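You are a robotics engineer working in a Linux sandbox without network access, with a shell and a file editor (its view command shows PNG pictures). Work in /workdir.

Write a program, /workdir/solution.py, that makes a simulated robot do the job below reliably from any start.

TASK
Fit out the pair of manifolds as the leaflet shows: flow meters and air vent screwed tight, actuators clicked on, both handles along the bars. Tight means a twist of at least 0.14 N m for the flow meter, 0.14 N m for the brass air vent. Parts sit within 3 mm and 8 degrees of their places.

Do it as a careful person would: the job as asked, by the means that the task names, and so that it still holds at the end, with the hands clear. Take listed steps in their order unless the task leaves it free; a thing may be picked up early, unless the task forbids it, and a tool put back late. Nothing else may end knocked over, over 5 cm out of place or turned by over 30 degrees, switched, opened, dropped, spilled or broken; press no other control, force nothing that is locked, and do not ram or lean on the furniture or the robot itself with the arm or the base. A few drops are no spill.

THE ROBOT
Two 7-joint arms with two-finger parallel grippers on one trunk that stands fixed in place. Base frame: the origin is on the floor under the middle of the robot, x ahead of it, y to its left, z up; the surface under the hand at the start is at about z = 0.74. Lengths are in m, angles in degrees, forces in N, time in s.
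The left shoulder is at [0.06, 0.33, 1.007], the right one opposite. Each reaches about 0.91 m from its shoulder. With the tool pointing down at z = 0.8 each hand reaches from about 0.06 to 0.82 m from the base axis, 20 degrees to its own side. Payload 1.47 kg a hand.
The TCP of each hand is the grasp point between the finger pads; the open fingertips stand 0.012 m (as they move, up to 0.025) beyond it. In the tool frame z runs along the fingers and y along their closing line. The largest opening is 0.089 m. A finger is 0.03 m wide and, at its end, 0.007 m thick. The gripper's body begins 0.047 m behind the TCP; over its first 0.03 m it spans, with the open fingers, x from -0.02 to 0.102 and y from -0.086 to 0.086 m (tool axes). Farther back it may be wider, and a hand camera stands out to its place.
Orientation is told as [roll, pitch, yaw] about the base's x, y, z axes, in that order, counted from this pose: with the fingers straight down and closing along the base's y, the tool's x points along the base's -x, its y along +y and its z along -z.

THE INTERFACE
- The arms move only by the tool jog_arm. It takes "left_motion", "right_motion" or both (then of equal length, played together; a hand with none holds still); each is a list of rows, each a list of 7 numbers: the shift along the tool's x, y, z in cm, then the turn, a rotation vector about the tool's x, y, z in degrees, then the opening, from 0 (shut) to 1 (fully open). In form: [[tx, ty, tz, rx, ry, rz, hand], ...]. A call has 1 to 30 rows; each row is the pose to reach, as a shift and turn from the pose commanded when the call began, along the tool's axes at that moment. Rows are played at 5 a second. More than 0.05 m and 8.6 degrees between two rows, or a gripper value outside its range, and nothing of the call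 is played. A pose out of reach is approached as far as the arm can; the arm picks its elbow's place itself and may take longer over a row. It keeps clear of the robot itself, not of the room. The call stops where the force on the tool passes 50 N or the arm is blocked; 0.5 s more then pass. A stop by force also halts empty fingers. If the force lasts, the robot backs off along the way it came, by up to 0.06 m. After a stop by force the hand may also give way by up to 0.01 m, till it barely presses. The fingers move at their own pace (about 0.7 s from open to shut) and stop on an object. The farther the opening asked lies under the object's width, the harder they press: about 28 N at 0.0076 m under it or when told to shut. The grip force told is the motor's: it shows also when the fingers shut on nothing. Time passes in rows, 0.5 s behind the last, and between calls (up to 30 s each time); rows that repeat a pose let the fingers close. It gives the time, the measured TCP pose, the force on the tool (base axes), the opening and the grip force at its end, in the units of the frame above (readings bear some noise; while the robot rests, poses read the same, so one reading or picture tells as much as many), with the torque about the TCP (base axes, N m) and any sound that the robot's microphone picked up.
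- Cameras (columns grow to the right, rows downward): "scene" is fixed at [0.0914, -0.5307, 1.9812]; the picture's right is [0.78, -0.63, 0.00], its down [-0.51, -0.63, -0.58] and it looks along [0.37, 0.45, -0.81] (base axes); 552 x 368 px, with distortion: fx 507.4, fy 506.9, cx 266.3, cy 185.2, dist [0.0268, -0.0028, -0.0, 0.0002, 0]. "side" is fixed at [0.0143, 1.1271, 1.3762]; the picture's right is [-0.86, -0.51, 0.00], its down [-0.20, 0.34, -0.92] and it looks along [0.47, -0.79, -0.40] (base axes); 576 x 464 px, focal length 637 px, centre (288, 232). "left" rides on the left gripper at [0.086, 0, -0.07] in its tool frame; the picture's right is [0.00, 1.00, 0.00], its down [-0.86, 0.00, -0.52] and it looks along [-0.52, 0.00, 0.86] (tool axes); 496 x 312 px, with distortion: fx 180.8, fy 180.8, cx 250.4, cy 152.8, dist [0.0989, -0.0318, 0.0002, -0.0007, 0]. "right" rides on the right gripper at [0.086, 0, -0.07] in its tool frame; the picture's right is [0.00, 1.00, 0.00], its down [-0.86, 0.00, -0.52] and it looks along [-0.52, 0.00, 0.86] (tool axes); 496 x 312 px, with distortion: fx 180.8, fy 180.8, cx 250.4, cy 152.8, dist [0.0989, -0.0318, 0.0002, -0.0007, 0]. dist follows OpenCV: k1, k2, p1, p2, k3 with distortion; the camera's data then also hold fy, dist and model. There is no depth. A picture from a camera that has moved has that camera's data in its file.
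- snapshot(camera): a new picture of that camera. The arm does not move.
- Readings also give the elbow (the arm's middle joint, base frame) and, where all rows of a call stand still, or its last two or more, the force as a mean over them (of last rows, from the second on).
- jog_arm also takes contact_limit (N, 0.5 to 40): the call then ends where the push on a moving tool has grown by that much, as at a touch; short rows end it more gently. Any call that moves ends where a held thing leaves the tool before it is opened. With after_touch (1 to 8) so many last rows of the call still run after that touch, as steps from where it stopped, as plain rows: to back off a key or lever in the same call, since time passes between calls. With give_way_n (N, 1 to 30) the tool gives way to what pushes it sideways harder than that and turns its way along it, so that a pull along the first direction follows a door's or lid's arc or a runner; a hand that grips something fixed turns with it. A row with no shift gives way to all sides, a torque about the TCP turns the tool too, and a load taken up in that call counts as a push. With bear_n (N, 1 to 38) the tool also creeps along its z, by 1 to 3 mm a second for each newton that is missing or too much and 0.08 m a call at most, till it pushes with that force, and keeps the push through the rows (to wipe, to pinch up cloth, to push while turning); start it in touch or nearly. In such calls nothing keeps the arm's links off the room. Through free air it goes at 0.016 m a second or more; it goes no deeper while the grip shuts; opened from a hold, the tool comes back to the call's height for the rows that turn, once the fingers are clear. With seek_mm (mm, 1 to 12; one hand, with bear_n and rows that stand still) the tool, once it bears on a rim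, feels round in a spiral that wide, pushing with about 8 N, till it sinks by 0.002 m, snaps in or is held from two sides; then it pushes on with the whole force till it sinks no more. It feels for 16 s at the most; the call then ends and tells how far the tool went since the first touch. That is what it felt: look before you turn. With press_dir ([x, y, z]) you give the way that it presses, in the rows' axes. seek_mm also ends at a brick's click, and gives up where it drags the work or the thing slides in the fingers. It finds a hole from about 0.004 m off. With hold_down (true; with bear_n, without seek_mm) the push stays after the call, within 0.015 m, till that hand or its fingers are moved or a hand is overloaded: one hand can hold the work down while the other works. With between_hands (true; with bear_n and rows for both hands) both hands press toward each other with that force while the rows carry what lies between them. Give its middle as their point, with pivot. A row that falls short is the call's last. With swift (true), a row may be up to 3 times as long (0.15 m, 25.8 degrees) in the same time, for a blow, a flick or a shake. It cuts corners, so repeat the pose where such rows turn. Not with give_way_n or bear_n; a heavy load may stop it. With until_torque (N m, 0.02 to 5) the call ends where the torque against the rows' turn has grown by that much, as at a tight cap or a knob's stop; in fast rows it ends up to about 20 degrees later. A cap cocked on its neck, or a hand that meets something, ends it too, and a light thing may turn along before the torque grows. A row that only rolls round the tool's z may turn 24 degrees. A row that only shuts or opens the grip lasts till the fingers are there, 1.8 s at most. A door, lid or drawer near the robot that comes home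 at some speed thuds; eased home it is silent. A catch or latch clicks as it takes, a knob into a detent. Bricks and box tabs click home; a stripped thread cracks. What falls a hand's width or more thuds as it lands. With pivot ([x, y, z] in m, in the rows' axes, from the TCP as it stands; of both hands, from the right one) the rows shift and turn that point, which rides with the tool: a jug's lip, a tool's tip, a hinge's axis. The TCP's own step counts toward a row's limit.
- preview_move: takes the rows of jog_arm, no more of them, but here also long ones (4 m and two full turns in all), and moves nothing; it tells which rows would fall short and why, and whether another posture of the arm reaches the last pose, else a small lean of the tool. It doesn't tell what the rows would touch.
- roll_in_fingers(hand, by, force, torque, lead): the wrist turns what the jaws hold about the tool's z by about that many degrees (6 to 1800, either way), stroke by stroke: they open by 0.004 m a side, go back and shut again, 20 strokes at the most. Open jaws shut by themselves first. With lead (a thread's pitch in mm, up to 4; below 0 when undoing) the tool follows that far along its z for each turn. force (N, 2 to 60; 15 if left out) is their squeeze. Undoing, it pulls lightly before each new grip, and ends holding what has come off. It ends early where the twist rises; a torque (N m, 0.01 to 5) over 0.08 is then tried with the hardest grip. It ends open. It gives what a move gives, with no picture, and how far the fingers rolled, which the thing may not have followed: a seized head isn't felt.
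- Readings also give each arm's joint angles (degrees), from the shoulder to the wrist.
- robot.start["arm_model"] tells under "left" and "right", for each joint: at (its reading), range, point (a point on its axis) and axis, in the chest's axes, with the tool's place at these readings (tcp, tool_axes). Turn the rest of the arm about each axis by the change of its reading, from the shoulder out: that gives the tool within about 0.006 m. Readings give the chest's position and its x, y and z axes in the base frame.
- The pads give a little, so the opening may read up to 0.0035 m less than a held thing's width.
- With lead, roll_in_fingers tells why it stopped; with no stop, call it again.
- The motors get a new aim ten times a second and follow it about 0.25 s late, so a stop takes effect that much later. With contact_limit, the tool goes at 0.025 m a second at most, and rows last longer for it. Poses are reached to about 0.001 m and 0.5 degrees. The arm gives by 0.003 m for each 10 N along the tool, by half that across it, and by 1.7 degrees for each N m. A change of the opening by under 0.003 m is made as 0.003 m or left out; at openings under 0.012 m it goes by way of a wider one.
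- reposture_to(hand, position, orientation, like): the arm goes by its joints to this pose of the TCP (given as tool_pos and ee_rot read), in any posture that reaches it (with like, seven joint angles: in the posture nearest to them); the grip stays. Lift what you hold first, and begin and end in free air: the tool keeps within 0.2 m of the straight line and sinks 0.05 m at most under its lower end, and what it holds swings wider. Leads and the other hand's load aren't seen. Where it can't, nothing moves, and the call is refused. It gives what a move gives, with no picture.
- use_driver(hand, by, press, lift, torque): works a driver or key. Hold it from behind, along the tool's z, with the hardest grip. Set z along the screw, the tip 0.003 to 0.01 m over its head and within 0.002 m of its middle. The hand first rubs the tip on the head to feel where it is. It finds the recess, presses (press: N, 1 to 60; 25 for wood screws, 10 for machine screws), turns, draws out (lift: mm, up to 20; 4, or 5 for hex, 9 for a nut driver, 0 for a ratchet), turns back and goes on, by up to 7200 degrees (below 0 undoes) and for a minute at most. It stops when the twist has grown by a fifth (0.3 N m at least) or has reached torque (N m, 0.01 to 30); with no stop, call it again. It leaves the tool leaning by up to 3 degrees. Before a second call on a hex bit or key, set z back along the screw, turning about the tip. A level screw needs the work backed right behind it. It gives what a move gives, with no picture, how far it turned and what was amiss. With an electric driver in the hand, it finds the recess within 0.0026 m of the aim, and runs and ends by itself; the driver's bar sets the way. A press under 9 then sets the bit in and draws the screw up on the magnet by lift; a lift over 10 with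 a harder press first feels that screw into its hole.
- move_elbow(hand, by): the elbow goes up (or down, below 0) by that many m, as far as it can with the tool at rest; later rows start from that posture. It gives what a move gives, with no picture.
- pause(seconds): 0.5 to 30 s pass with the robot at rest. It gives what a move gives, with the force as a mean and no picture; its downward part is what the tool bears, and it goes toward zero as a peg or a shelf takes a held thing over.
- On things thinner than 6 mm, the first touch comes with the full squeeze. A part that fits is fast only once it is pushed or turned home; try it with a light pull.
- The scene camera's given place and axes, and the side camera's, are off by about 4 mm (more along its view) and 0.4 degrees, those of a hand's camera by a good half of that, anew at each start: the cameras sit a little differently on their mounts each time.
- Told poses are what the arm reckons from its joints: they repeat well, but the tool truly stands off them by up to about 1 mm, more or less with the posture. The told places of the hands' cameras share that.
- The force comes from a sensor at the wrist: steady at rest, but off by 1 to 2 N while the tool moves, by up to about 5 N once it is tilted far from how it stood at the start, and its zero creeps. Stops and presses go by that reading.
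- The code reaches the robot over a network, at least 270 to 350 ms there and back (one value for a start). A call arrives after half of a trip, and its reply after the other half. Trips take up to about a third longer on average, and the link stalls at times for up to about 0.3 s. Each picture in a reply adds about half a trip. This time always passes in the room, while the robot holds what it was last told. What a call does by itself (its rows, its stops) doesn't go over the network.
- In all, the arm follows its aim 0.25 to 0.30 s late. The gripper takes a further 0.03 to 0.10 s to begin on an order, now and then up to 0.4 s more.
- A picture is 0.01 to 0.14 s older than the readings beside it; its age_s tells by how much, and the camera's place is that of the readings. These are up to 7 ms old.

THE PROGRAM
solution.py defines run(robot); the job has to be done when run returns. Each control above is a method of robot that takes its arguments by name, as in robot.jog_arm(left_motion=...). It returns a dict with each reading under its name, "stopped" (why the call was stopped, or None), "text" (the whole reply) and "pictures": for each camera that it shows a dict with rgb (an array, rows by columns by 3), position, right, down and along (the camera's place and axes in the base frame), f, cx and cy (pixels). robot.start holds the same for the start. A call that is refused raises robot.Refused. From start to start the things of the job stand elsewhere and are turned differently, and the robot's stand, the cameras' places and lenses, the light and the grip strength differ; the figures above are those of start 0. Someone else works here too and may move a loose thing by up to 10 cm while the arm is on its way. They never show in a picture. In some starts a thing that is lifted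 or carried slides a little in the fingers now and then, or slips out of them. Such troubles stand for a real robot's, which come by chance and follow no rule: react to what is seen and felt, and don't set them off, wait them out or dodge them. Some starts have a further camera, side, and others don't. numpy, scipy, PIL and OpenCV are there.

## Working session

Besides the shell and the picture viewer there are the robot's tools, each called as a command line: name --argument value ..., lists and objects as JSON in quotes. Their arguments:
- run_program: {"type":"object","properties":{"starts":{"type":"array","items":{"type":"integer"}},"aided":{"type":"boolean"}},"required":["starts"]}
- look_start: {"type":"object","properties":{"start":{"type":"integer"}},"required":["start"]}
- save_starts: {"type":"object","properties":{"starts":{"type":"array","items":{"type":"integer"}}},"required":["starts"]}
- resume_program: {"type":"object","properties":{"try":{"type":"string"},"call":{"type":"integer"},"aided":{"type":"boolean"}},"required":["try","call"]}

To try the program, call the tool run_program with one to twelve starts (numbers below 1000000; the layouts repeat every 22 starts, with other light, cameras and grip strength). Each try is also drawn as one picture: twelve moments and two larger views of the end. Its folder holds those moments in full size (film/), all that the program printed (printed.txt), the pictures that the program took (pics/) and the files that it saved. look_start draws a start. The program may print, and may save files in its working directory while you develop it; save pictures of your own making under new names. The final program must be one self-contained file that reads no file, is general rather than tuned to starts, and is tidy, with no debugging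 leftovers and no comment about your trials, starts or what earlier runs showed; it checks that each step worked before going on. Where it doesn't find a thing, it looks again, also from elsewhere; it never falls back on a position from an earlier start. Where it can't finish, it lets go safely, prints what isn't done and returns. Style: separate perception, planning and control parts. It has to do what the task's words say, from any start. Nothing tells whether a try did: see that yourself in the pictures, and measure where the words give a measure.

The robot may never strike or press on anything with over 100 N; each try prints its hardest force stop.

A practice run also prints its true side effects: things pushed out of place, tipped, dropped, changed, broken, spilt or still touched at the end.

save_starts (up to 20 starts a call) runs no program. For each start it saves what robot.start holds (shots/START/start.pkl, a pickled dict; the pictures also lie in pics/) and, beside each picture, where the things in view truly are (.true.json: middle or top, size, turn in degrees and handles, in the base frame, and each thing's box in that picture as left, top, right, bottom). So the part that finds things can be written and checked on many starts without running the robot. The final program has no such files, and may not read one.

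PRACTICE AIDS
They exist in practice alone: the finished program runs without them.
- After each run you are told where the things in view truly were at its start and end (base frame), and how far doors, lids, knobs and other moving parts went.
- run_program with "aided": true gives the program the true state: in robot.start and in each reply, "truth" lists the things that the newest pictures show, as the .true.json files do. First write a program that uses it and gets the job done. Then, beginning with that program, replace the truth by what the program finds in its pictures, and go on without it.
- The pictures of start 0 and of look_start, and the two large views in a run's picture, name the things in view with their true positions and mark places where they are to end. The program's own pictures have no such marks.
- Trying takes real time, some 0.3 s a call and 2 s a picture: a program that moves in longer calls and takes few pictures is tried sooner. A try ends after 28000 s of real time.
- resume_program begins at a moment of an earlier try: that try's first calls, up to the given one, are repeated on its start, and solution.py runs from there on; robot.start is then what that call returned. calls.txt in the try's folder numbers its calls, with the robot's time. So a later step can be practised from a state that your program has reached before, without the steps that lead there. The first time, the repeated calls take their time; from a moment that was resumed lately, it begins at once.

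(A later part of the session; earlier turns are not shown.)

```bash
cd /workdir; cat dev/src/45_plan.py; cat /tmp/p1.py
```

```text
PLAY = 9 * MM
TIGHT, ROOMY, TRAVEL_GAP, FOREARM_GAP = 2 * MM, 10 * MM, 15 * MM, 10 * MM
OVER_PARTS = TABLE_Z + 0.09
HOVER = 25 * MM
LOW_WRIST, STEEP = 25, 42
TURN_STEP, FINE_STEP = 15, 5
FIRST_TURN = 45
AWKWARD = 7.0
BERTHS = np.array(list(product(np.arange(0.46, 0.67, 0.05), np.arange(-0.53, 0.58, 0.055), [TABLE_Z])))


class Mishap(Exception):
    """A step cannot be done, or did not go as planned."""


@dataclass(frozen=True)
class Grip:
    """A way to take a resting part.

    lean and spin are the tool's lean and heading in the ground frame, rise is
    how far up the band the pads begin and shift how far ahead they stand.
    """
    rest: Rest
    lean: float
    shift: float
    rise: float
    spin: float

    @cached_property
    def tool(self):
        """The tool's pose in the ground frame."""
        axes, lean, way = attitude(self.spin, self.lean), np.radians(abs(self.lean)), np.copysign(1, self.lean)
        inset = (np.interp(abs(self.lean), (0, 25), (15.5, 8)) * np.cos(lean) - 7 * np.sin(lean)) * MM
        corner = turn("z", self.spin) @ [self.shift - way * inset, 0, self.rest.band[0] + self.rise]
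        return Pose(corner - axes @ [-way * 15.5 * MM, 0, tip_reach(self.rest.width)], axes)

    @property
    def cost(self):
        lean = abs(self.lean) / 20 + max(0, self.lean - STEEP) / 10 + (self.lean < 0) / 2
        return lean + (self.rise + abs(self.shift)) / (8 * MM)


@lru_cache(maxsize=None)
def grips(rest, step=TURN_STEP):
    """The grips for a rest, with headings so many degrees apart."""
    backward = (-25, -20, -10, 0) if rest.tilt else (-10, -7.5, -5, -2.5, 0)
    stances = [*product(range(0, 66, min(step, 10))[1:], [0]), *product(backward, (0, 4 * MM, 8 * MM))]
    rises = [rise for rise in np.array([2.5, 7, 13, 20]) * MM if rise < max(np.ptp(rest.band) - 7 * MM, 3 * MM)]
    spins = range(0, 360, step if rest.round else 180)
    return [Grip(rest, *stance, *more) for stance in stances for more in product(rises, spins)]


@dataclass(frozen=True)
class Fetch:
    """Which hand takes which part and how, and for what slot; for none if it is only to be put down elsewhere.

    The last back metres of the hand's way run along the fingers.
    """
    hand: str
    part: Part
    grip: Grip
    back: float
    slot: Slot

    @property
    def tool(self):
        return self.part.ground @ self.grip.tool

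    @property
    def opening(self):
        return self.grip.rest.width + PLAY

    def load(self, tool):
        """The part as the jaws hold it once they have shut at a pose, squared it and brought it to their middle."""
        held = tool.inverse() @ self.part.pose
        middle = (tool.inverse() @ self.part.ground).apply(UP * np.mean(self.grip.rest.band))
        if self.part.kind.span and not self.grip.rest.tilt:
            square = np.cross(held.axes[:, 1], [0, np.sign(held.axes[1, 1]), 0])
        else:
            square = np.cross(held.axes[:, 2], [0, -held.axes[1, 2], 0])
        held = held.spun(turn_about(np.degrees(square)), middle).moved([0, -middle[1], 0])
        return Load(self.part.kind, held, self.grip.rest.width)

    def way(self):
        """The tool's poses from the grip to where the fingertips are over all loose parts."""
        drawn = self.tool.moved(-self.back * self.tool.axes[:, 2])
        lowest = drawn.apply(hand_cloud(self.grip.rest.width))[:, 2].min()
        level = max(OVER_PARTS, self.part.body.corners()[:, 2].max() + 15 * MM) + 3 * MM
        return [self.tool, *[drawn] * bool(self.back), drawn.raised(level - lowest)]


@dataclass(frozen=True)
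class Load:
    """A part between the jaws, with its pose in the tool frame."""
    kind: Kind
    pose: Pose
    width: float

    @property
    def points(self):
        return self.pose.apply(self.kind.points)

    def key(self):
        """What tells this hold from others."""
        return tuple(np.r_[self.pose.at * 10, self.pose.axes[:, 2], self.pose.axes[:, 0] * bool(self.kind.period)].round(2))


def cheapest(options, *costs):
    """The option with the least sum of the costs, and that sum. Later costs are reckoned only where they matter."""
    best, least = None, np.inf
    for total, option in sorted(((costs[0](option), option) for option in options), key=lambda pair: pair[0]):
        for cost in costs[1:]:
            if total < least:
                total += cost(option)
        if total < least:
            best, least = option, total
    return best, least


def crowding(room, opening, way):
    """A cost that grows as a hand passes closer to things on a way that only shifts it; infinite if too close."""
    gap = ROOMY
    for start, end in zip(way, way[1:]):
        for shift in np.linspace(0, end.at - start.at, 2 + int(np.linalg.norm(end.at - start.at) / (14 * MM))):
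            gap = min(gap, room.clearance(hand_cloud(opening), start.moved(shift)))
            if gap < TIGHT:
                return np.inf
    return 5 * ((ROOMY - gap) / (ROOMY - TIGHT)) ** 2


def forearm_gap(reach, room, joints):
    return room.clearance(FOREARM_CLOUD, reach.forearm(joints), TABLE_Z + FOREARM_GAP)


def cramping(reach, room, way):
    """A cost that grows as the forearm comes closer to things on a way down; infinite for an unsound posture."""
    if slant(way[0]) < LOW_WRIST and reach.stretch(way[0]) < 0.62:
        return 0.0
    joints, gap = reach.gate_posture(round(slant(way[0]))), Room.FAR
    for pose in way[::-1]:
        joints = reach.posture(joints, pose)
        gap = min(gap, forearm_gap(reach, room, joints))
        if gap < FOREARM_GAP or not reach.sound(joints):
            return np.inf
    return 2 * ramp(gap, Room.FAR, FOREARM_GAP) + (joints[4] / 90) ** 2


class Planner:
    """Chooses hands, grips and ways that the arms can reach and that keep clear of the scene.

    failures are the tool poses of grips that have come to nothing.
    """

    def __init__(self, scene, reaches):
        self.scene, self.reaches, self.failures = scene, reaches, []
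        self.fixed = Room(scene.furniture()[:2])

    def room(self, *without):
        return Room(self.scene.bodies(*without)[2:], self.fixed)

    def column(self, hand, room, opening, tool, height):
        """The cost of bringing a hand straight down to a pose from a height above it."""
        way, reach = [tool, tool.raised(height)], self.reaches[hand]
        return cheapest([way], lambda _: max(map(reach.strain, way)), partial(crowding, room, opening),
                        partial(cramping, reach, room))[1]

    def seating(self, hand, load, slot, room):
        """The best turn of a held part in its slot, and its cost."""
        rest, lean = (self.scene.manifold @ slot.place).raised(slot.rest), load.pose.inverse().tilt

        @lru_cache(maxsize=None)
        def cost(angle):
            tool = rest @ Pose.upright(0, 0, 0, angle) @ load.pose.inverse()
            return self.column(hand, room, load.width + PLAY, tool, slot.top - slot.rest + HOVER)

        first_turn = range(0, FIRST_TURN + 1, TURN_STEP) if slot.fastening == "thread" else (0,)
        return cheapest(range(0, 360, int(load.kind.period) or TURN_STEP) if lean > 104 else [],
                        lambda angle: (180 - lean) / 20, lambda angle: max(cost((angle - back) % 360) for back in first_turn))

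    def berthing(self, hand, load, room):
        """The tool's pose at which to put a held part down on a free spot, as upright as can be, and its cost."""
        reach, ring = self.reaches[hand], np.vstack([circle(radius, 10 * MM, 15 * MM) for radius in (0.02, 0.045)])
        free = [spot for spot in BERTHS if spot[1] * reach.side > -0.1 and room.clearance(ring, Pose(spot)) > 0.02]
        free = sorted(free, key=lambda spot: np.linalg.norm(spot[:2] - reach.gate(0).at[:2]))[:12]
        options = []
        for lean in range(-25, 71, 5):
            tool = Pose(np.zeros(3), attitude(0, lean))
            foot, tips = (tool.apply(points)[:, 2].min() for points in (load.points, hand_cloud(load.width)))
            tilt, height = (tool @ load.pose).tilt, -min(foot, tips - 2 * MM)
            for rest in (rest for rest in load.kind.rests if rest.settles[0] <= tilt <= rest.settles[1]):
                cost = rest.tilt / 10 + (abs(lean) + 2 * abs(tilt - rest.tilt)) / 20 + (foot + height) / (4 * MM)
                options += [(cost + abs(aside) / 90 + order / 20,
                             Pose(spot + UP * height, attitude(reach.azimuth(spot) + aside, lean)))
                            for order, spot in enumerate(free) for aside in (0, 25, -25, 90, -90)
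                            if abs(aside) == 90 or lean > 30 or not rest.tilt]
        best, cost = cheapest(options, lambda option: option[0],
                              lambda option: self.column(hand, room, load.width + PLAY, option[1], 0.09))
        return best and best[1], cost

    def best_fetch(self, parts, slot, ignored=()):
        """The best way to take one of some parts, to go straight into a slot or else to be put down."""
        rooms, known = lru_cache(maxsize=None)(lambda part: self.room(part, *ignored)), {}

        def delivery(fetch):
            load = fetch.load(fetch.tool)
            key = (fetch.hand, *load.key())
            if key not in known and slot:
                known[key] = self.seating(fetch.hand, load, slot, rooms(slot.base and slot.base.part))[1]
            elif key not in known:
                known[key] = self.berthing(fetch.hand, load, rooms(None))[1]
            return known[key]

        def repetition(fetch):
            changes = (tool.inverse() @ fetch.tool for tool in self.failures)
            return 2.0 * sum(np.linalg.norm(change.at) < 10 * MM and np.trace(change.axes) > 2.9 for change in changes)

        for step in (TURN_STEP, FINE_STEP):
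            options = [Fetch(hand, part, grip, back, slot) for hand, part in product(self.reaches, parts)
                       if np.linalg.norm(part.pose.at - self.reaches[hand].shoulder) < 0.93
                       for grip in grips(part.rest, step) for back in (0, 45 * MM)[:1 + (grip.lean > 0)]]
            best, cost = cheapest(
                options,
                lambda f: f.grip.cost + bool(f.back) / 2 + (f.part.pose.at[1] * self.reaches[f.hand].side < -0.1),
                lambda f: self.reaches[f.hand].strain(f.tool),
                repetition,
                delivery,
                lambda f: self.reaches[f.hand].strain(f.way()[-1]) / 10,
                lambda f: crowding(rooms(f.part), f.opening, f.way()),
                lambda f: cramping(self.reaches[f.hand], rooms(f.part), f.way()))
            if cost < AWKWARD:
                break
        return best

    def fetch(self, slot, parts):
        """What to take next for a slot: one of some parts, or else a loose part that is in the way of them."""
        for goal in (slot, None):
            if fetch := self.best_fetch(parts, goal):
                return fetch
        for goal in (slot, None):
            if fetch := self.best_fetch(parts, goal, self.scene.loose):
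                others = [part for part in self.scene.loose if part is not fetch.part]
                if clearing := self.best_fetch([part for part in others if self.blocks(Room([part.body]), fetch)], None):
                    return clearing
        raise Mishap(f"there is no way to take the {slot.kind.name}")

    def blocks(self, room, fetch):
        way = fetch.way()
        return np.isinf(crowding(room, fetch.opening, way) + cramping(self.reaches[fetch.hand], room, way))

    def allows(self, fetch, planned):
        """Whether a fetch still holds good now that its part, planned at some pose, has been measured anew."""
        change = planned.inverse() @ fetch.part.pose
        return (np.linalg.norm(change.at) < 12 * MM and np.linalg.norm(turn_vector(change.axes)) < 12
                and self.reaches[fetch.hand].strain(fetch.tool, 3 * MM) < np.inf
                and not self.blocks(self.room(fetch.part), fetch))

    def stance(self, slot, busy):
        """The hand, the tool's pose and the clockwise sweep with which to screw a part in."""
        room, rest = self.room(slot.part), (self.scene.manifold @ slot.place).raised(slot.rest)

        @lru_cache(maxsize=None)
        def cost(hand, grip):
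            return self.column(hand, room, slot.kind.width + PLAY, rest @ grip.tool, 0.06)

        def sweep_cost(option):
            hand, grip, sweep = option
            return max(cost(hand, replace(grip, spin=(grip.spin - back) % 360)) for back in range(0, sweep + 1, TURN_STEP))

        options = product(self.reaches, grips(slot.kind.rests[0]), (45, 60, 75, 90, 105))
        best, _ = cheapest(options, lambda o: (o[0] != busy) + o[1].cost + 400 / o[2], sweep_cost)
        if best is None:
            raise Mishap(f"there is no room to turn the {slot.name}")
        return best[0], rest @ best[1].tool, best[2]

    def pressing(self, part, busy):
        """The hand and the tool's pose with which the shut fingertips rest on a part's top."""
        room = self.room(part)
        top = np.array([*part.pose.at[:2], part.body.corners()[:, 2].max()])

        def tool(heading, lean):
            axes = attitude(heading, lean)
            return Pose(top - axes @ [-15.5 * MM * (lean > 0), 0, tip_reach(0)], axes)

        best, _ = cheapest(product(self.reaches, range(0, 360, TURN_STEP), (0, 10, 20, 30)),
                           lambda o: (o[0] != busy) + o[2] / 8,
                           lambda o: self.column(o[0], room, 0.0, tool(*o[1:]), HOVER))
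        if best is None:
            raise Mishap(f"there is no room to press on the {part.kind.name}")
        return best[0], tool(*best[1:])

    def viewpoint(self, hand, target, aside, lean, distance):
        """A free pose from which a hand's camera sees a target, with its heading turned aside from the arm's."""
        reach, room = self.reaches[hand], self.room()
        axes = attitude(reach.azimuth(target) + aside, lean)
        tool = reach.within(Pose(target - axes @ CAMERA.apply([0, 0, distance]), axes))
        for back in np.arange(0, 0.3, 0.02):
            pose = reach.inward(tool, back).raised(back / 3)
            if reach.strain(pose) < np.inf and room.clearance(hand_cloud(OPEN), pose, OVER_PARTS) > TRAVEL_GAP + 4 * MM:
                return pose
        raise Mishap("there is no room to look from")

    def route(self, hand, joints, start, goal, cloud):
        """Corners of a free way between two poses: straight up, across and straight down.

        A steep lean is taken on and given up at the arm's gate. A way that
        ends in a sound posture goes before one that does not.
        """
        reach, room, unsound = self.reaches[hand], self.room(), []
        gates = [reach.gate(round(slant(end))) for end in (start, goal)]

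        def free(a, b, gap, floor):
            return all(reach.strain(pose, 4 * MM) < np.inf and room.clearance(cloud, pose, floor) > gap
                       for pose in reach.glide(a, b, 15 * MM))

        detours = (None,) if max(slant(start), slant(goal)) > STEEP else (0.0, 0.08, 0.16, None)
        for level, detour in product(np.arange(0.85, 1.12, 0.03), detours):
            out, over = (reach.within(end.raised(level - end.at[2])) if end.at[2] < level - MM else end
                         for end in (start, goal))
            middle = reach.glide(out, over, 5 * MM)
            between = gates if detour is None else [reach.within(reach.inward(middle[len(middle) // 2], detour))]
            across = [out, *between * (detour != 0), over]
            if not (all(free(a, b, TRAVEL_GAP, OVER_PARTS) for a, b in zip([out, *across], across))
                    and all(free(end, above, 0.5 * MM, TABLE_Z) for end, above in ((start, out), (goal, over)))):
                continue
            corners = [corner for corner in across if corner is not start and corner is not goal] + [goal]
            poses = [pose for a, b in zip([start, *corners], corners) for pose in reach.glide(a, b)]
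            postures = list(reach.follow(joints, poses))
            if min(forearm_gap(reach, room, posture) for posture in postures) > FOREARM_GAP / 2:
                if all(map(reach.sound, postures[-1:])):
                    return corners
                unsound.append(corners)
        if not unsound:
            raise Mishap("there is no free way")
        return unsound[0]
exec(open('/workdir/dev/lib.py').read())
st=pickle.load(open('/workdir/shots/0/start.pkl','rb'))
RE={h:Reach(st['arm_model'][h],Pose(np.array(st['chest position']),squared(st['chest axes']))) for h in ('left','right')}
def layout(s):
    V,T,M=survey(s); P,R=true_parts(T)
    S=Scene(M); S.rack=R; S.loose=[Part(k,p if k.period!=360 else p@Pose.upright(0,0,0,90)) if k.period else Part(k,Pose(p.at,M.axes)) for k,p in P]
    return S
def play(s,S,slots):
    t=time.time(); M=S.manifold
    PL=Planner(S,RE); out=[]; at={h:r.home for h,r in RE.items()}; Q={h:r.posture(np.array(HOME_JOINTS,float),r.home) for h,r in RE.items()}
    def go(h,goal,cloud):
        try: r=PL.route(h,Q[h],at[h],goal,cloud)
        except Mishap as e: out.append('ROUTE!'); r=[goal]
        Q[h]=RE[h].posture(Q[h],*r); at[h]=goal
        if not RE[h].sound(Q[h]): out.append(f'UNSOUND{np.round(Q[h]).astype(int)}'); Q[h]=RE[h].posture(RE[h].gate_posture(round(slant(goal))),goal)
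    for sl in slots:
      for _ in range(4):
        t1=time.time()
        try: f=PL.fetch(sl,[p for p in S.loose if p.kind is sl.kind])
        except Mishap as e: out.append(f'FAIL {sl.name}'); break
        t1=time.time()-t1
        c1=crowding(PL.room(f.part),f.opening,f.way())
        go(f.hand,f.way()[-1],hand_cloud(f.opening))
        L=f.load(f.tool); S.loose.remove(f.part); cl=np.vstack([hand_cloud(L.width),L.points])
        o=f'{sl.name[0]}{sl.name[-1]}:{f.hand[0]}{f.grip.lean}'+(f'+{f.grip.rise*1000:.0f}' if f.grip.rise>0.003 else '')+'b'*bool(f.back)+(f's{f.grip.shift*1000:.0f}' if f.grip.shift else '')+(f'(gap{10-8*(c1/5)**.5:.1f})' if c1>1.2 else '')+(f'[{t1:.0f}s]' if t1>4 else '')
        if f.slot is None:
            tl,c=PL.berthing(f.hand,L,PL.room()); go(f.hand,tl.raised(0.09),cl)
            p=Part(L.kind,tl@L.pose); r=[r for r in L.kind.rests if r.settles[0]<=p.pose.tilt<=r.settles[1]][0]
            out.append(f'{o}>STAGE {L.kind.name} l{slant(tl):.0f} tilt{p.pose.tilt:.0f}')
            g=r.ground(p.pose); p.pose=Pose(np.r_[g.at[:2],TABLE_Z],g.axes)@r.pose; S.loose.append(p); continue
        a,c=PL.seating(f.hand,L,sl,PL.room(sl.base and sl.base.part))
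        tool=M@sl.place@Pose.upright(0,0,0,a)@L.pose.inverse()
        go(f.hand,tool.raised(sl.top+HOVER),cl)
        f.part.pose=M@sl.place; sl.part=f.part; S.fitted.append(f.part)
        o+=(f'(s{c-slant(tool)/20:.1f})' if c-slant(tool)/20>2.5 else '')+(f'>l{slant(tool):.0f}' if f.grip.rest.tilt else '')
        if sl.fastening=='thread':
            h,tl,sw=PL.stance(sl,f.hand); o+=f'/{h[0]}{180-tl.tilt:.0f}x{sw}'
            go(h,tl.raised(0.06),hand_cloud(f.opening))
        if sl.fastening=='click':
            h,tl=PL.pressing(f.part,f.hand); o+=f'/{h[0]}{180-tl.tilt:.0f}'*int(slant(tl)>1)
            go(h,tl.raised(HOVER),hand_cloud(0.0))
        out.append(o); break
    print(s,'%.0fs'%(time.time()-t),*out,flush=True)
if sys.argv[0].endswith('p1.py'):
    for s in eval(sys.argv[1]): play(s,layout(s),leaflet())
```

```bash
cd /workdir; cat dev/src/50_arm.py dev/src/60_job.py
```

```text
# ======================================================================
# Control
# ======================================================================

HOME_JOINTS = [0, 0, 0, 105, 0, 75, 0]
TOUCH, BUMP, HARDEST_PUSH = 3.0, 7.0, 45.0
PUSH_GIVE, SIDE_GIVE = 0.55 * MM, 0.25 * MM
RUN_DOWN, SNUG = 0.13, 0.21
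MOST_TURN = 2200


class Link:
    """The robot's controls and its newest readings."""

    def __init__(self, robot):
        self.robot, self.readings = robot, dict(robot.start)

    def call(self, control, **arguments):
        try:
            reply = getattr(self.robot, control)(**arguments)
        except self.robot.Refused as refusal:
            raise Mishap(f"{control} was refused: {refusal}") from refusal
        self.readings.update(reply)
        return reply


class Arm:
    """One arm with its gripper and its camera.

    aim and width are the pose and the opening last asked of it. load is the
    part that it holds, with its pose in the tool frame.
    """

    def __init__(self, link, hand):
        self.link, self.hand = link, hand
        self.reach = Reach(np.add(link.readings["arm_model"][hand]["point"][0], link.readings["chest position"]))
        self.home = Pose(np.array([0.42, 0.42 * self.reach.side, 1.03]), attitude(0, 0))
        self.calibration = Calibration()
        self.aim, self.width, self.load = self.tool, OPEN, None

    def reading(self, name):
        return np.array(self.link.readings[f"{self.hand}_{name}"], float)

    @property
    def tool(self):
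        axes = Rotation.from_euler("xyz", self.reading("ee_rot"), degrees=True).as_matrix() @ TOOL_DOWN
        return Pose(self.reading("tool_pos"), axes)

    @property
    def force(self):
        return self.reading("ft_force")

    def twist(self, axis):
        """The torque against a clockwise turn about the vertical through a point."""
        return (self.reading("wrist_torque") + np.cross(self.tool.at - axis, self.force))[2]

    def holds(self, kind):
        return abs(self.reading("opening") - kind.width) < 2.5 * MM

    def look(self):
        picture = self.link.call("snapshot", camera=self.hand)["pictures"][self.hand]
        return View(picture, float(self.reading("opening")), self.calibration)

    def go_home(self):
        self.link.call("reposture_to", hand=self.hand, position=self.home.at.tolist(), orientation=[0, 0, 180],
                       like=HOME_JOINTS)
        self.aim = self.tool

    def play(self, poses, widths=None, **options):
        """Go through poses and openings in one call. Returns why it stopped early, if it did."""
        widths = widths or [self.width] * len(poses)
        start, steps = self.aim, [self.aim.inverse() @ pose for pose in poses]
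        rows = [np.r_[step.at * 100, turn_vector(step.axes), min(width / OPEN, 1)].tolist()
                for step, width in zip(steps, widths)]
        stopped = self.link.call("jog_arm", **{f"{self.hand}_motion": rows}, **options)["stopped"]
        self.aim, self.width = self.tool if stopped else poses[-1], widths[-1]
        if stopped and "row's line" in stopped:
            line = poses[-1].at - start.at
            self.aim = Pose(start.at + line * ((self.tool.at - start.at) @ line) / (line @ line + 1e-12), poses[-1].axes)
        if self.load and self.reading("opening") < 0.8 * self.load.kind.width:
            raise Dropped(self.load.kind)
        return stopped

    def glide(self, goal, step, **options):
        """Go straight to a pose. Returns why it stopped early, if it did."""
        poses = self.reach.glide(self.aim, goal, step)
        for first in range(0, len(poses), 20):
            if stopped := self.play(poses[first:first + 20], **options):
                return stopped
        return None

    def arrived(self):
        """Whether the tool is at its aim. The aim is drawn toward the tool, all the way if it is far off."""
        shift, rotation = self.tool.at - self.aim.at, turn_vector(self.tool.axes @ self.aim.axes.T)
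        near = np.linalg.norm(shift) < 2.2 * MM and np.linalg.norm(rotation) < 1.5
        share = 0.25 if near else 1.0
        self.aim = Pose(self.aim.at + share * shift, turn_about(share * rotation) @ self.aim.axes)
        return near

    def move(self, goal, step=ROW_SHIFT):
        """Go to a pose through free air."""
        for _ in range(3):
            idle = self.force
            if stopped := self.glide(goal, step):
                raise Mishap(f"the {self.hand} arm {stopped}")
            if self.arrived():
                return
            if np.linalg.norm(self.force - idle) > BUMP:
                break
        raise Mishap(f"the {self.hand} arm does not reach its goal")

    def feel(self, goal, limit=TOUCH, step=2 * MM):
        """Go slowly toward a pose. True if a touch ended the move."""
        if np.linalg.norm(turn_vector(goal.axes @ self.aim.axes.T)) > 0.5:
            self.play([Pose(self.aim.at, goal.axes)])
        return bool(self.glide(goal, step, contact_limit=limit))

    def approach(self, goal):
        """Go slowly to a pose among things, none of which may be in the way."""
        if self.feel(goal, BUMP, 6 * MM):
            raise Mishap(f"the {self.hand} hand met something on its way")
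        if not self.arrived():
            self.move(goal)

    def set_fingers(self, width):
        if self.play([self.aim], [width]):
            self.play([self.aim], [width])

    def release(self):
        kind, self.load = self.load.kind, None
        self.set_fingers(kind.width + PLAY)

    def yield_to(self, push, down=0.0):
        """Give way to the sideways share of a push, and go down a little."""
        return self.play([self.aim.moved([*(push[:2] * SIDE_GIVE), -down])])

    def height_over(self, place):
        """How far the foot of the load stands above a place."""
        return self.tool.apply(self.load.pose.at)[2] - place.at[2]

    def lower(self, slot, place, clear):
        """Bring the load over a place at a clear height and down until it touches. Returns its height there."""
        def tool(height):
            return place.raised(height) @ self.load.pose.inverse()

        if self.height_over(place) < clear:
            self.move(self.aim.raised(clear - self.height_over(place)), 8 * MM)
        self.move(tool(clear))
        idle, bottom = self.force, slot.rest - 4 * MM
        self.feel(tool(bottom))
        if slot.rest + MM < self.height_over(place) < slot.mouth - 2 * MM:
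            self.yield_to(self.force - idle)
            self.feel(self.aim.raised(bottom - self.height_over(place)), BUMP)
        return self.height_over(place)

    def press(self):
        """Push down ever harder until something snaps, and come back. True if it did."""
        start, idle, snapped = self.aim, self.force, False
        for _ in range(20):
            push = self.force - idle
            margin = HARDEST_PUSH - np.linalg.norm(self.force)
            if snapped or margin < 1 or self.yield_to(push, min(4 * MM, margin * PUSH_GIVE)):
                break
            snapped = "snap" in self.link.readings["text"]
        self.play(self.reach.glide(self.aim, start, 8 * MM))
        return snapped

    def swing(self, start, axis, angle):
        """Poses, a row apart, on a circle about the vertical through a point: from the aim to an angle clockwise of start."""
        now = -turn_vector(self.aim.axes @ start.axes.T)[2]
        return arc(start, axis, now, angle)

    def stroke(self, start, axis, sweep, width):
        """Let go, swing back, take hold and turn clockwise. True if the twist rose on the way."""
        back, forth = [self.aim, *self.swing(start, axis, 0), start], [start, *arc(start, axis, 0, sweep)]
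        return bool(self.play(back + forth, [width] * len(back) + [0] * len(forth), until_torque=RUN_DOWN))

    def snug(self, start, axis, sweep, width):
        """Take a fresh hold and turn by small steps. True once the twist shows that the thread is tight."""
        self.set_fingers(width)
        self.play([*self.swing(start, axis, 0), start])
        idle = self.twist(axis)
        self.play([start] * 2)
        idle, twists = (idle + self.twist(axis)) / 2, [0.0]
        self.set_fingers(0)
        for angle in np.arange(3, sweep + 1, 3):
            self.play(arc(start, axis, angle - 3, angle))
            twists.append(self.twist(axis) - idle)
            if min(twists[-2:]) > SNUG or twists[-1] > SNUG + 0.1:
                return True
        return min(twists[-8:]) > SNUG - 0.04

    def screw(self, start, axis, sweep, kind):
        """Turn a part clockwise, stroke by stroke, until it is tight."""
        for _ in range(MOST_TURN // sweep):
            rose = self.stroke(start, axis, sweep, kind.width + PLAY)
            if not rose and not self.holds(kind):
                raise Mishap(f"the {kind.name} is not between the fingers")
            if rose and self.snug(start, axis, sweep, kind.width + PLAY):
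                return
        raise Mishap(f"the {kind.name} does not come tight")


# ======================================================================
# The job
# ======================================================================

ATTEMPTS = 6
SEATED = 2.5 * MM
FIRST_LOOKS = ((0.56, 0.10, 15), (0.52, -0.05, 30), (0.52, 0.22, 0))
TABLE_SPOTS = ((0.72, -0.32), (0.55, -0.30), (0.75, 0.30), (0.76, 0.50), (0.55, 0.50), (0.52, 0.25))
MORE_SPOTS = ((0.88, -0.36), (0.88, 0.38), (0.45, 0.0), (0.42, -0.45), (0.70, -0.50), (0.42, 0.62), (0.70, 0.65))
HOPS = [np.zeros(3), *circle(1.3 * MM, 0, 1.3 * MM)[[0, 4, 2, 6, 1, 5, 3, 7]], *circle(2.6 * MM, 0, 1.6 * MM)]


class Job:
    """Works through the leaflet's steps, with one arm at a time."""

    def __init__(self, robot):
        link = Link(robot)
        self.arms = {hand: Arm(link, hand) for hand in ("right", "left")}
        self.slots = leaflet()
        self.scene = self.planner = self.busy = None

    # Getting about

    def use(self, hand):
        """An arm, once the other one is out of its way."""
        if self.busy != hand:
            self.park()
        self.busy = hand
        return self.arms[hand]

    def park(self):
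        if self.busy:
            arm = self.arms[self.busy]
            self.travel(arm, arm.home)
            arm.go_home()
            self.busy = None

    def travel(self, arm, goal, width=None):
        """Bring a hand over everything to a pose. The fingers narrow before the way and widen after it."""
        width = arm.width if width is None else width
        arm.width = min(arm.width, width)
        cloud = hand_cloud(arm.width)
        if arm.load:
            cloud = np.vstack([hand_cloud(arm.load.kind.width), arm.load.pose.apply(arm.load.kind.points)])
        for corner in self.planner.route(arm.hand, arm.aim, goal, cloud):
            arm.move(corner)
        if width > arm.width:
            arm.set_fingers(width)

    # Looking

    def find_manifold(self):
        """Find the manifold, and learn from it how each camera sits on its hand."""
        for arm in self.arms.values():
            arm.go_home()
        arm = self.use("right")
        for x, y, heading in FIRST_LOOKS:
            arm.move(Pose(np.array([x, -y, 1.04]), attitude(heading, 25)))
            views = [arm.look()]
            arm.calibration.table = table_colour(views)
            pose, score = spot_manifold(views[0])
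            if score > 0.3:
                break
        else:
            raise Mishap("the manifold is not to be seen")
        self.scene = Scene(pose)
        self.planner = Planner(self.scene, {hand: arm.reach for hand, arm in self.arms.items()})
        for hand, arm in self.arms.items():
            side = arm.reach.side
            for aside, lean, distance in ((0, 25, 0.30), (-70, 0, 0.22), (0, 15, 0.21), (90, 0, 0.22))[hand == "right":]:
                target = self.scene.manifold.apply([0, side * 0.05, 0.09])
                self.travel(self.use(hand), self.planner.viewpoint(hand, target, side * aside, lean, distance))
                views.append(arm.look())
                if arm.calibration.table is None:
                    arm.calibration.table = table_colour(views[-1:])
            self.scene.manifold, share = calibrate(views, self.scene.manifold)
            if share < 0.3:
                raise Mishap("the manifold's outlines do not fit")
            self.planner = Planner(self.scene, self.planner.reaches)
            self.survey(spot for spot in TABLE_SPOTS if spot[1] * side > 0)

    def survey(self, spots, aside=0, enough=lambda: False):
        """Look at spots of the table from above, one after the other, until enough has been found."""
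        for x, y in spots:
            if enough():
                return
            arm = self.use("left" if y > 0 else "right")
            lean = np.interp(x, (0.7, 0.9), (28, 48))
            target = np.array([x, y, TABLE_Z])
            self.travel(arm, self.planner.viewpoint(arm.hand, target, aside, lean, 0.31), OPEN)
            self.scene.update(arm.look())

    def find(self, kind):
        """The loose parts of a kind. If none is known, look for them."""
        def known():
            return [part for part in self.scene.loose if part.kind is kind]

        here = self.arms[self.busy or "right"].tool.at[:2]
        spots = sorted(TABLE_SPOTS + MORE_SPOTS, key=lambda spot: (spot[1] * here[1] < 0, np.linalg.norm(spot - here)))
        for aside in (0, 40, -40):
            self.survey(spots, aside, known)
        if not known():
            raise Mishap(f"no {kind.name} is to be seen")
        return known()

    # Taking a part

    def face(self, slot):
        """Bring a hand over a part for a slot, and make sure that the way to it is free."""
        for _ in range(ATTEMPTS):
            fetch = self.planner.fetch(slot, self.find(slot.kind))
            arm, planned = self.use(fetch.hand), fetch.part.pose
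            self.travel(arm, fetch.way()[-1], slot.kind.width + PLAY)
            self.scene.update(arm.look())
            if fetch.part in self.scene.loose and self.planner.allows(fetch, planned):
                return arm, fetch
        raise Mishap(f"the {slot.kind.name} is not where it seems to be")

    def take(self, slot):
        """Pick up a part for a slot. Returns the arm that holds it."""
        arm, fetch = self.face(slot)
        part, kind = fetch.part, slot.kind
        grip, *way = fetch.way()
        arm.move(way[-1])
        try:
            for pose in [grip, *way][-2::-1]:
                arm.approach(pose)
            part.pose = sight_standing(arm.look(), part, self.scene.bodies(part))
            arm.move(fetch.way()[0])
            arm.set_fingers(0)
            if not arm.holds(kind):
                raise Mishap(f"the fingers missed the {kind.name}")
        except Mishap:
            arm.set_fingers(kind.width + PLAY)
            self.withdraw(arm, way)
            raise
        self.scene.loose.remove(part)
        arm.load = Part(kind, clamped(kind, arm.tool.inverse() @ part.pose))
        self.withdraw(arm, fetch.way()[1:])
        return arm

    def withdraw(self, arm, way):
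        """Leave a place among things by those poses of a way that lie above the hand."""
        for pose in way:
            if pose.at[2] > arm.aim.at[2]:
                arm.move(pose, 12 * MM)

    # Putting it in its place

    def seat(self, arm, slot):
        """Put the part that an arm holds into its slot and let go of it."""
        load, base = arm.load, slot.base and slot.base.part
        angle, _ = self.planner.seating(arm.hand, slot, load.pose, self.planner.room(base))
        if angle is None:
            raise Mishap(f"there is no room to fit the {slot.name}")
        turned = slot.place @ Pose.upright(0, 0, 0, angle)
        hover = (self.scene.manifold @ turned).raised(slot.top + HOVER) @ load.pose.inverse()
        self.travel(arm, hover)
        try:
            place = self.insert(arm, slot, turned)
        except Mishap:
            arm.move(arm.aim.raised(hover.at[2] - arm.aim.at[2]), 12 * MM)
            raise
        if slot.fastening == "thread":
            arm.play(arc(arm.aim.raised(-MM), place.at, 0, FIRST_TURN))
        slot.part = Part(slot.kind, (self.scene.manifold @ slot.place).raised(slot.rest))
        self.scene.fitted.append(slot.part)
        arm.release()
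        arm.move(arm.aim.raised(hover.at[2] - arm.aim.at[2]), 12 * MM)
        self.inspect(arm, slot)

    def aim_at(self, arm, slot, doubt):
        """Measure a held part and its slot in one picture. Returns the manifold's pose."""
        view = arm.look()
        arm.load.pose = sight_held(view, arm.load, self.scene.bodies(), doubt)
        return sight_slot(view, self.scene, slot, Body(slot.kind.solids, view.tool @ arm.load.pose))

    def insert(self, arm, slot, turned):
        """Lower a held part into its slot; returns its place there.

        If it does not go in at once, set it on the rim to feel how far it has
        slid in the fingers, then try the middle again and places round it.
        """
        place = self.aim_at(arm, slot, 5.0) @ turned
        if arm.lower(slot, place, slot.top + 8 * MM) < slot.rest + SEATED:
            return place
        clear = max(arm.height_over(place), slot.mouth) + slot.mouth - slot.rest + 2 * MM
        slid = arm.lower(slot, place.moved(arm.aim.axes[:, 1] * 4 * MM), clear) - slot.mouth
        arm.load.pose = arm.load.pose.moved(-slid * arm.aim.axes[2])
        arm.move(arm.aim.raised(3 * MM))
        place = self.aim_at(arm, slot, 0.3) @ turned
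        for aside in HOPS:
            if arm.lower(slot, place.moved(aside), slot.mouth + 3 * MM) < slot.rest + SEATED:
                return place
        raise Mishap(f"the {slot.name} does not go in")

    def inspect(self, arm, slot):
        """See that a part sits in its slot; if it does not, it counts as loose again."""
        rise = sight_fitted(arm.look(), slot.part, self.scene.bodies(slot.part))
        if rise is None:
            self.scene.fitted.remove(slot.part)
            slot.part = None
            raise Mishap(f"the {slot.name} is not in its place")

    def screw(self, slot):
        hand, tool, sweep = self.planner.stance(slot, self.busy)
        arm, width = self.use(hand), slot.kind.width + PLAY
        self.travel(arm, tool.raised(0.045), width)
        axis = (sight_slot(arm.look(), self.scene, slot) @ slot.place).at
        tool = tool.moved(axis - (self.scene.manifold @ slot.place).at)
        arm.move(tool.raised(0.045))
        try:
            arm.approach(tool)
            arm.screw(tool, axis, sweep, slot.kind)
        finally:
            arm.set_fingers(width)
            arm.move(arm.aim.raised(tool.at[2] + 0.06 - arm.aim.at[2]), 12 * MM)

    def click(self, slot):
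        hand, tool = self.planner.pressing(slot.part, self.busy)
        arm = self.use(hand)
        self.travel(arm, tool.raised(HOVER), 0.0)
        arm.move(tool.raised(8 * MM))
        snapped = arm.feel(tool.raised(-5 * MM)) and arm.press()
        arm.move(tool.raised(HOVER))
        if not snapped:
            raise Mishap(f"the {slot.name} did not click")

    def fill(self, slot):
        """Fetch, seat and fasten one part, going on from where an earlier attempt ended."""
        if slot.part is None:
            holding = [arm for arm in self.arms.values() if arm.load]
            self.seat(holding[0] if holding else self.take(slot), slot)
        if slot.fastening:
            {"thread": self.screw, "click": self.click}[slot.fastening](slot)
            slot.part.pose = self.scene.manifold @ slot.place
        slot.done = True

    def work(self):
        self.find_manifold()
        for slot in self.slots:
            for _ in range(ATTEMPTS):
                try:
                    self.fill(slot)
                    break
                except Mishap as mishap:
                    print(f"{slot.name}: {mishap}")
                    if isinstance(mishap, Dropped):
                        self.arms[self.busy].load = None
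            if not slot.done and self.arms[self.busy].load:
                return


def run(robot):
    job = Job(robot)
    try:
        job.work()
        job.park()
    except Mishap as mishap:
        print(f"Stopped: {mishap}")
    undone = [slot.name for slot in job.slots if not slot.done]
    print("Not done: " + ", ".join(undone) if undone else "All parts are fitted.")
```

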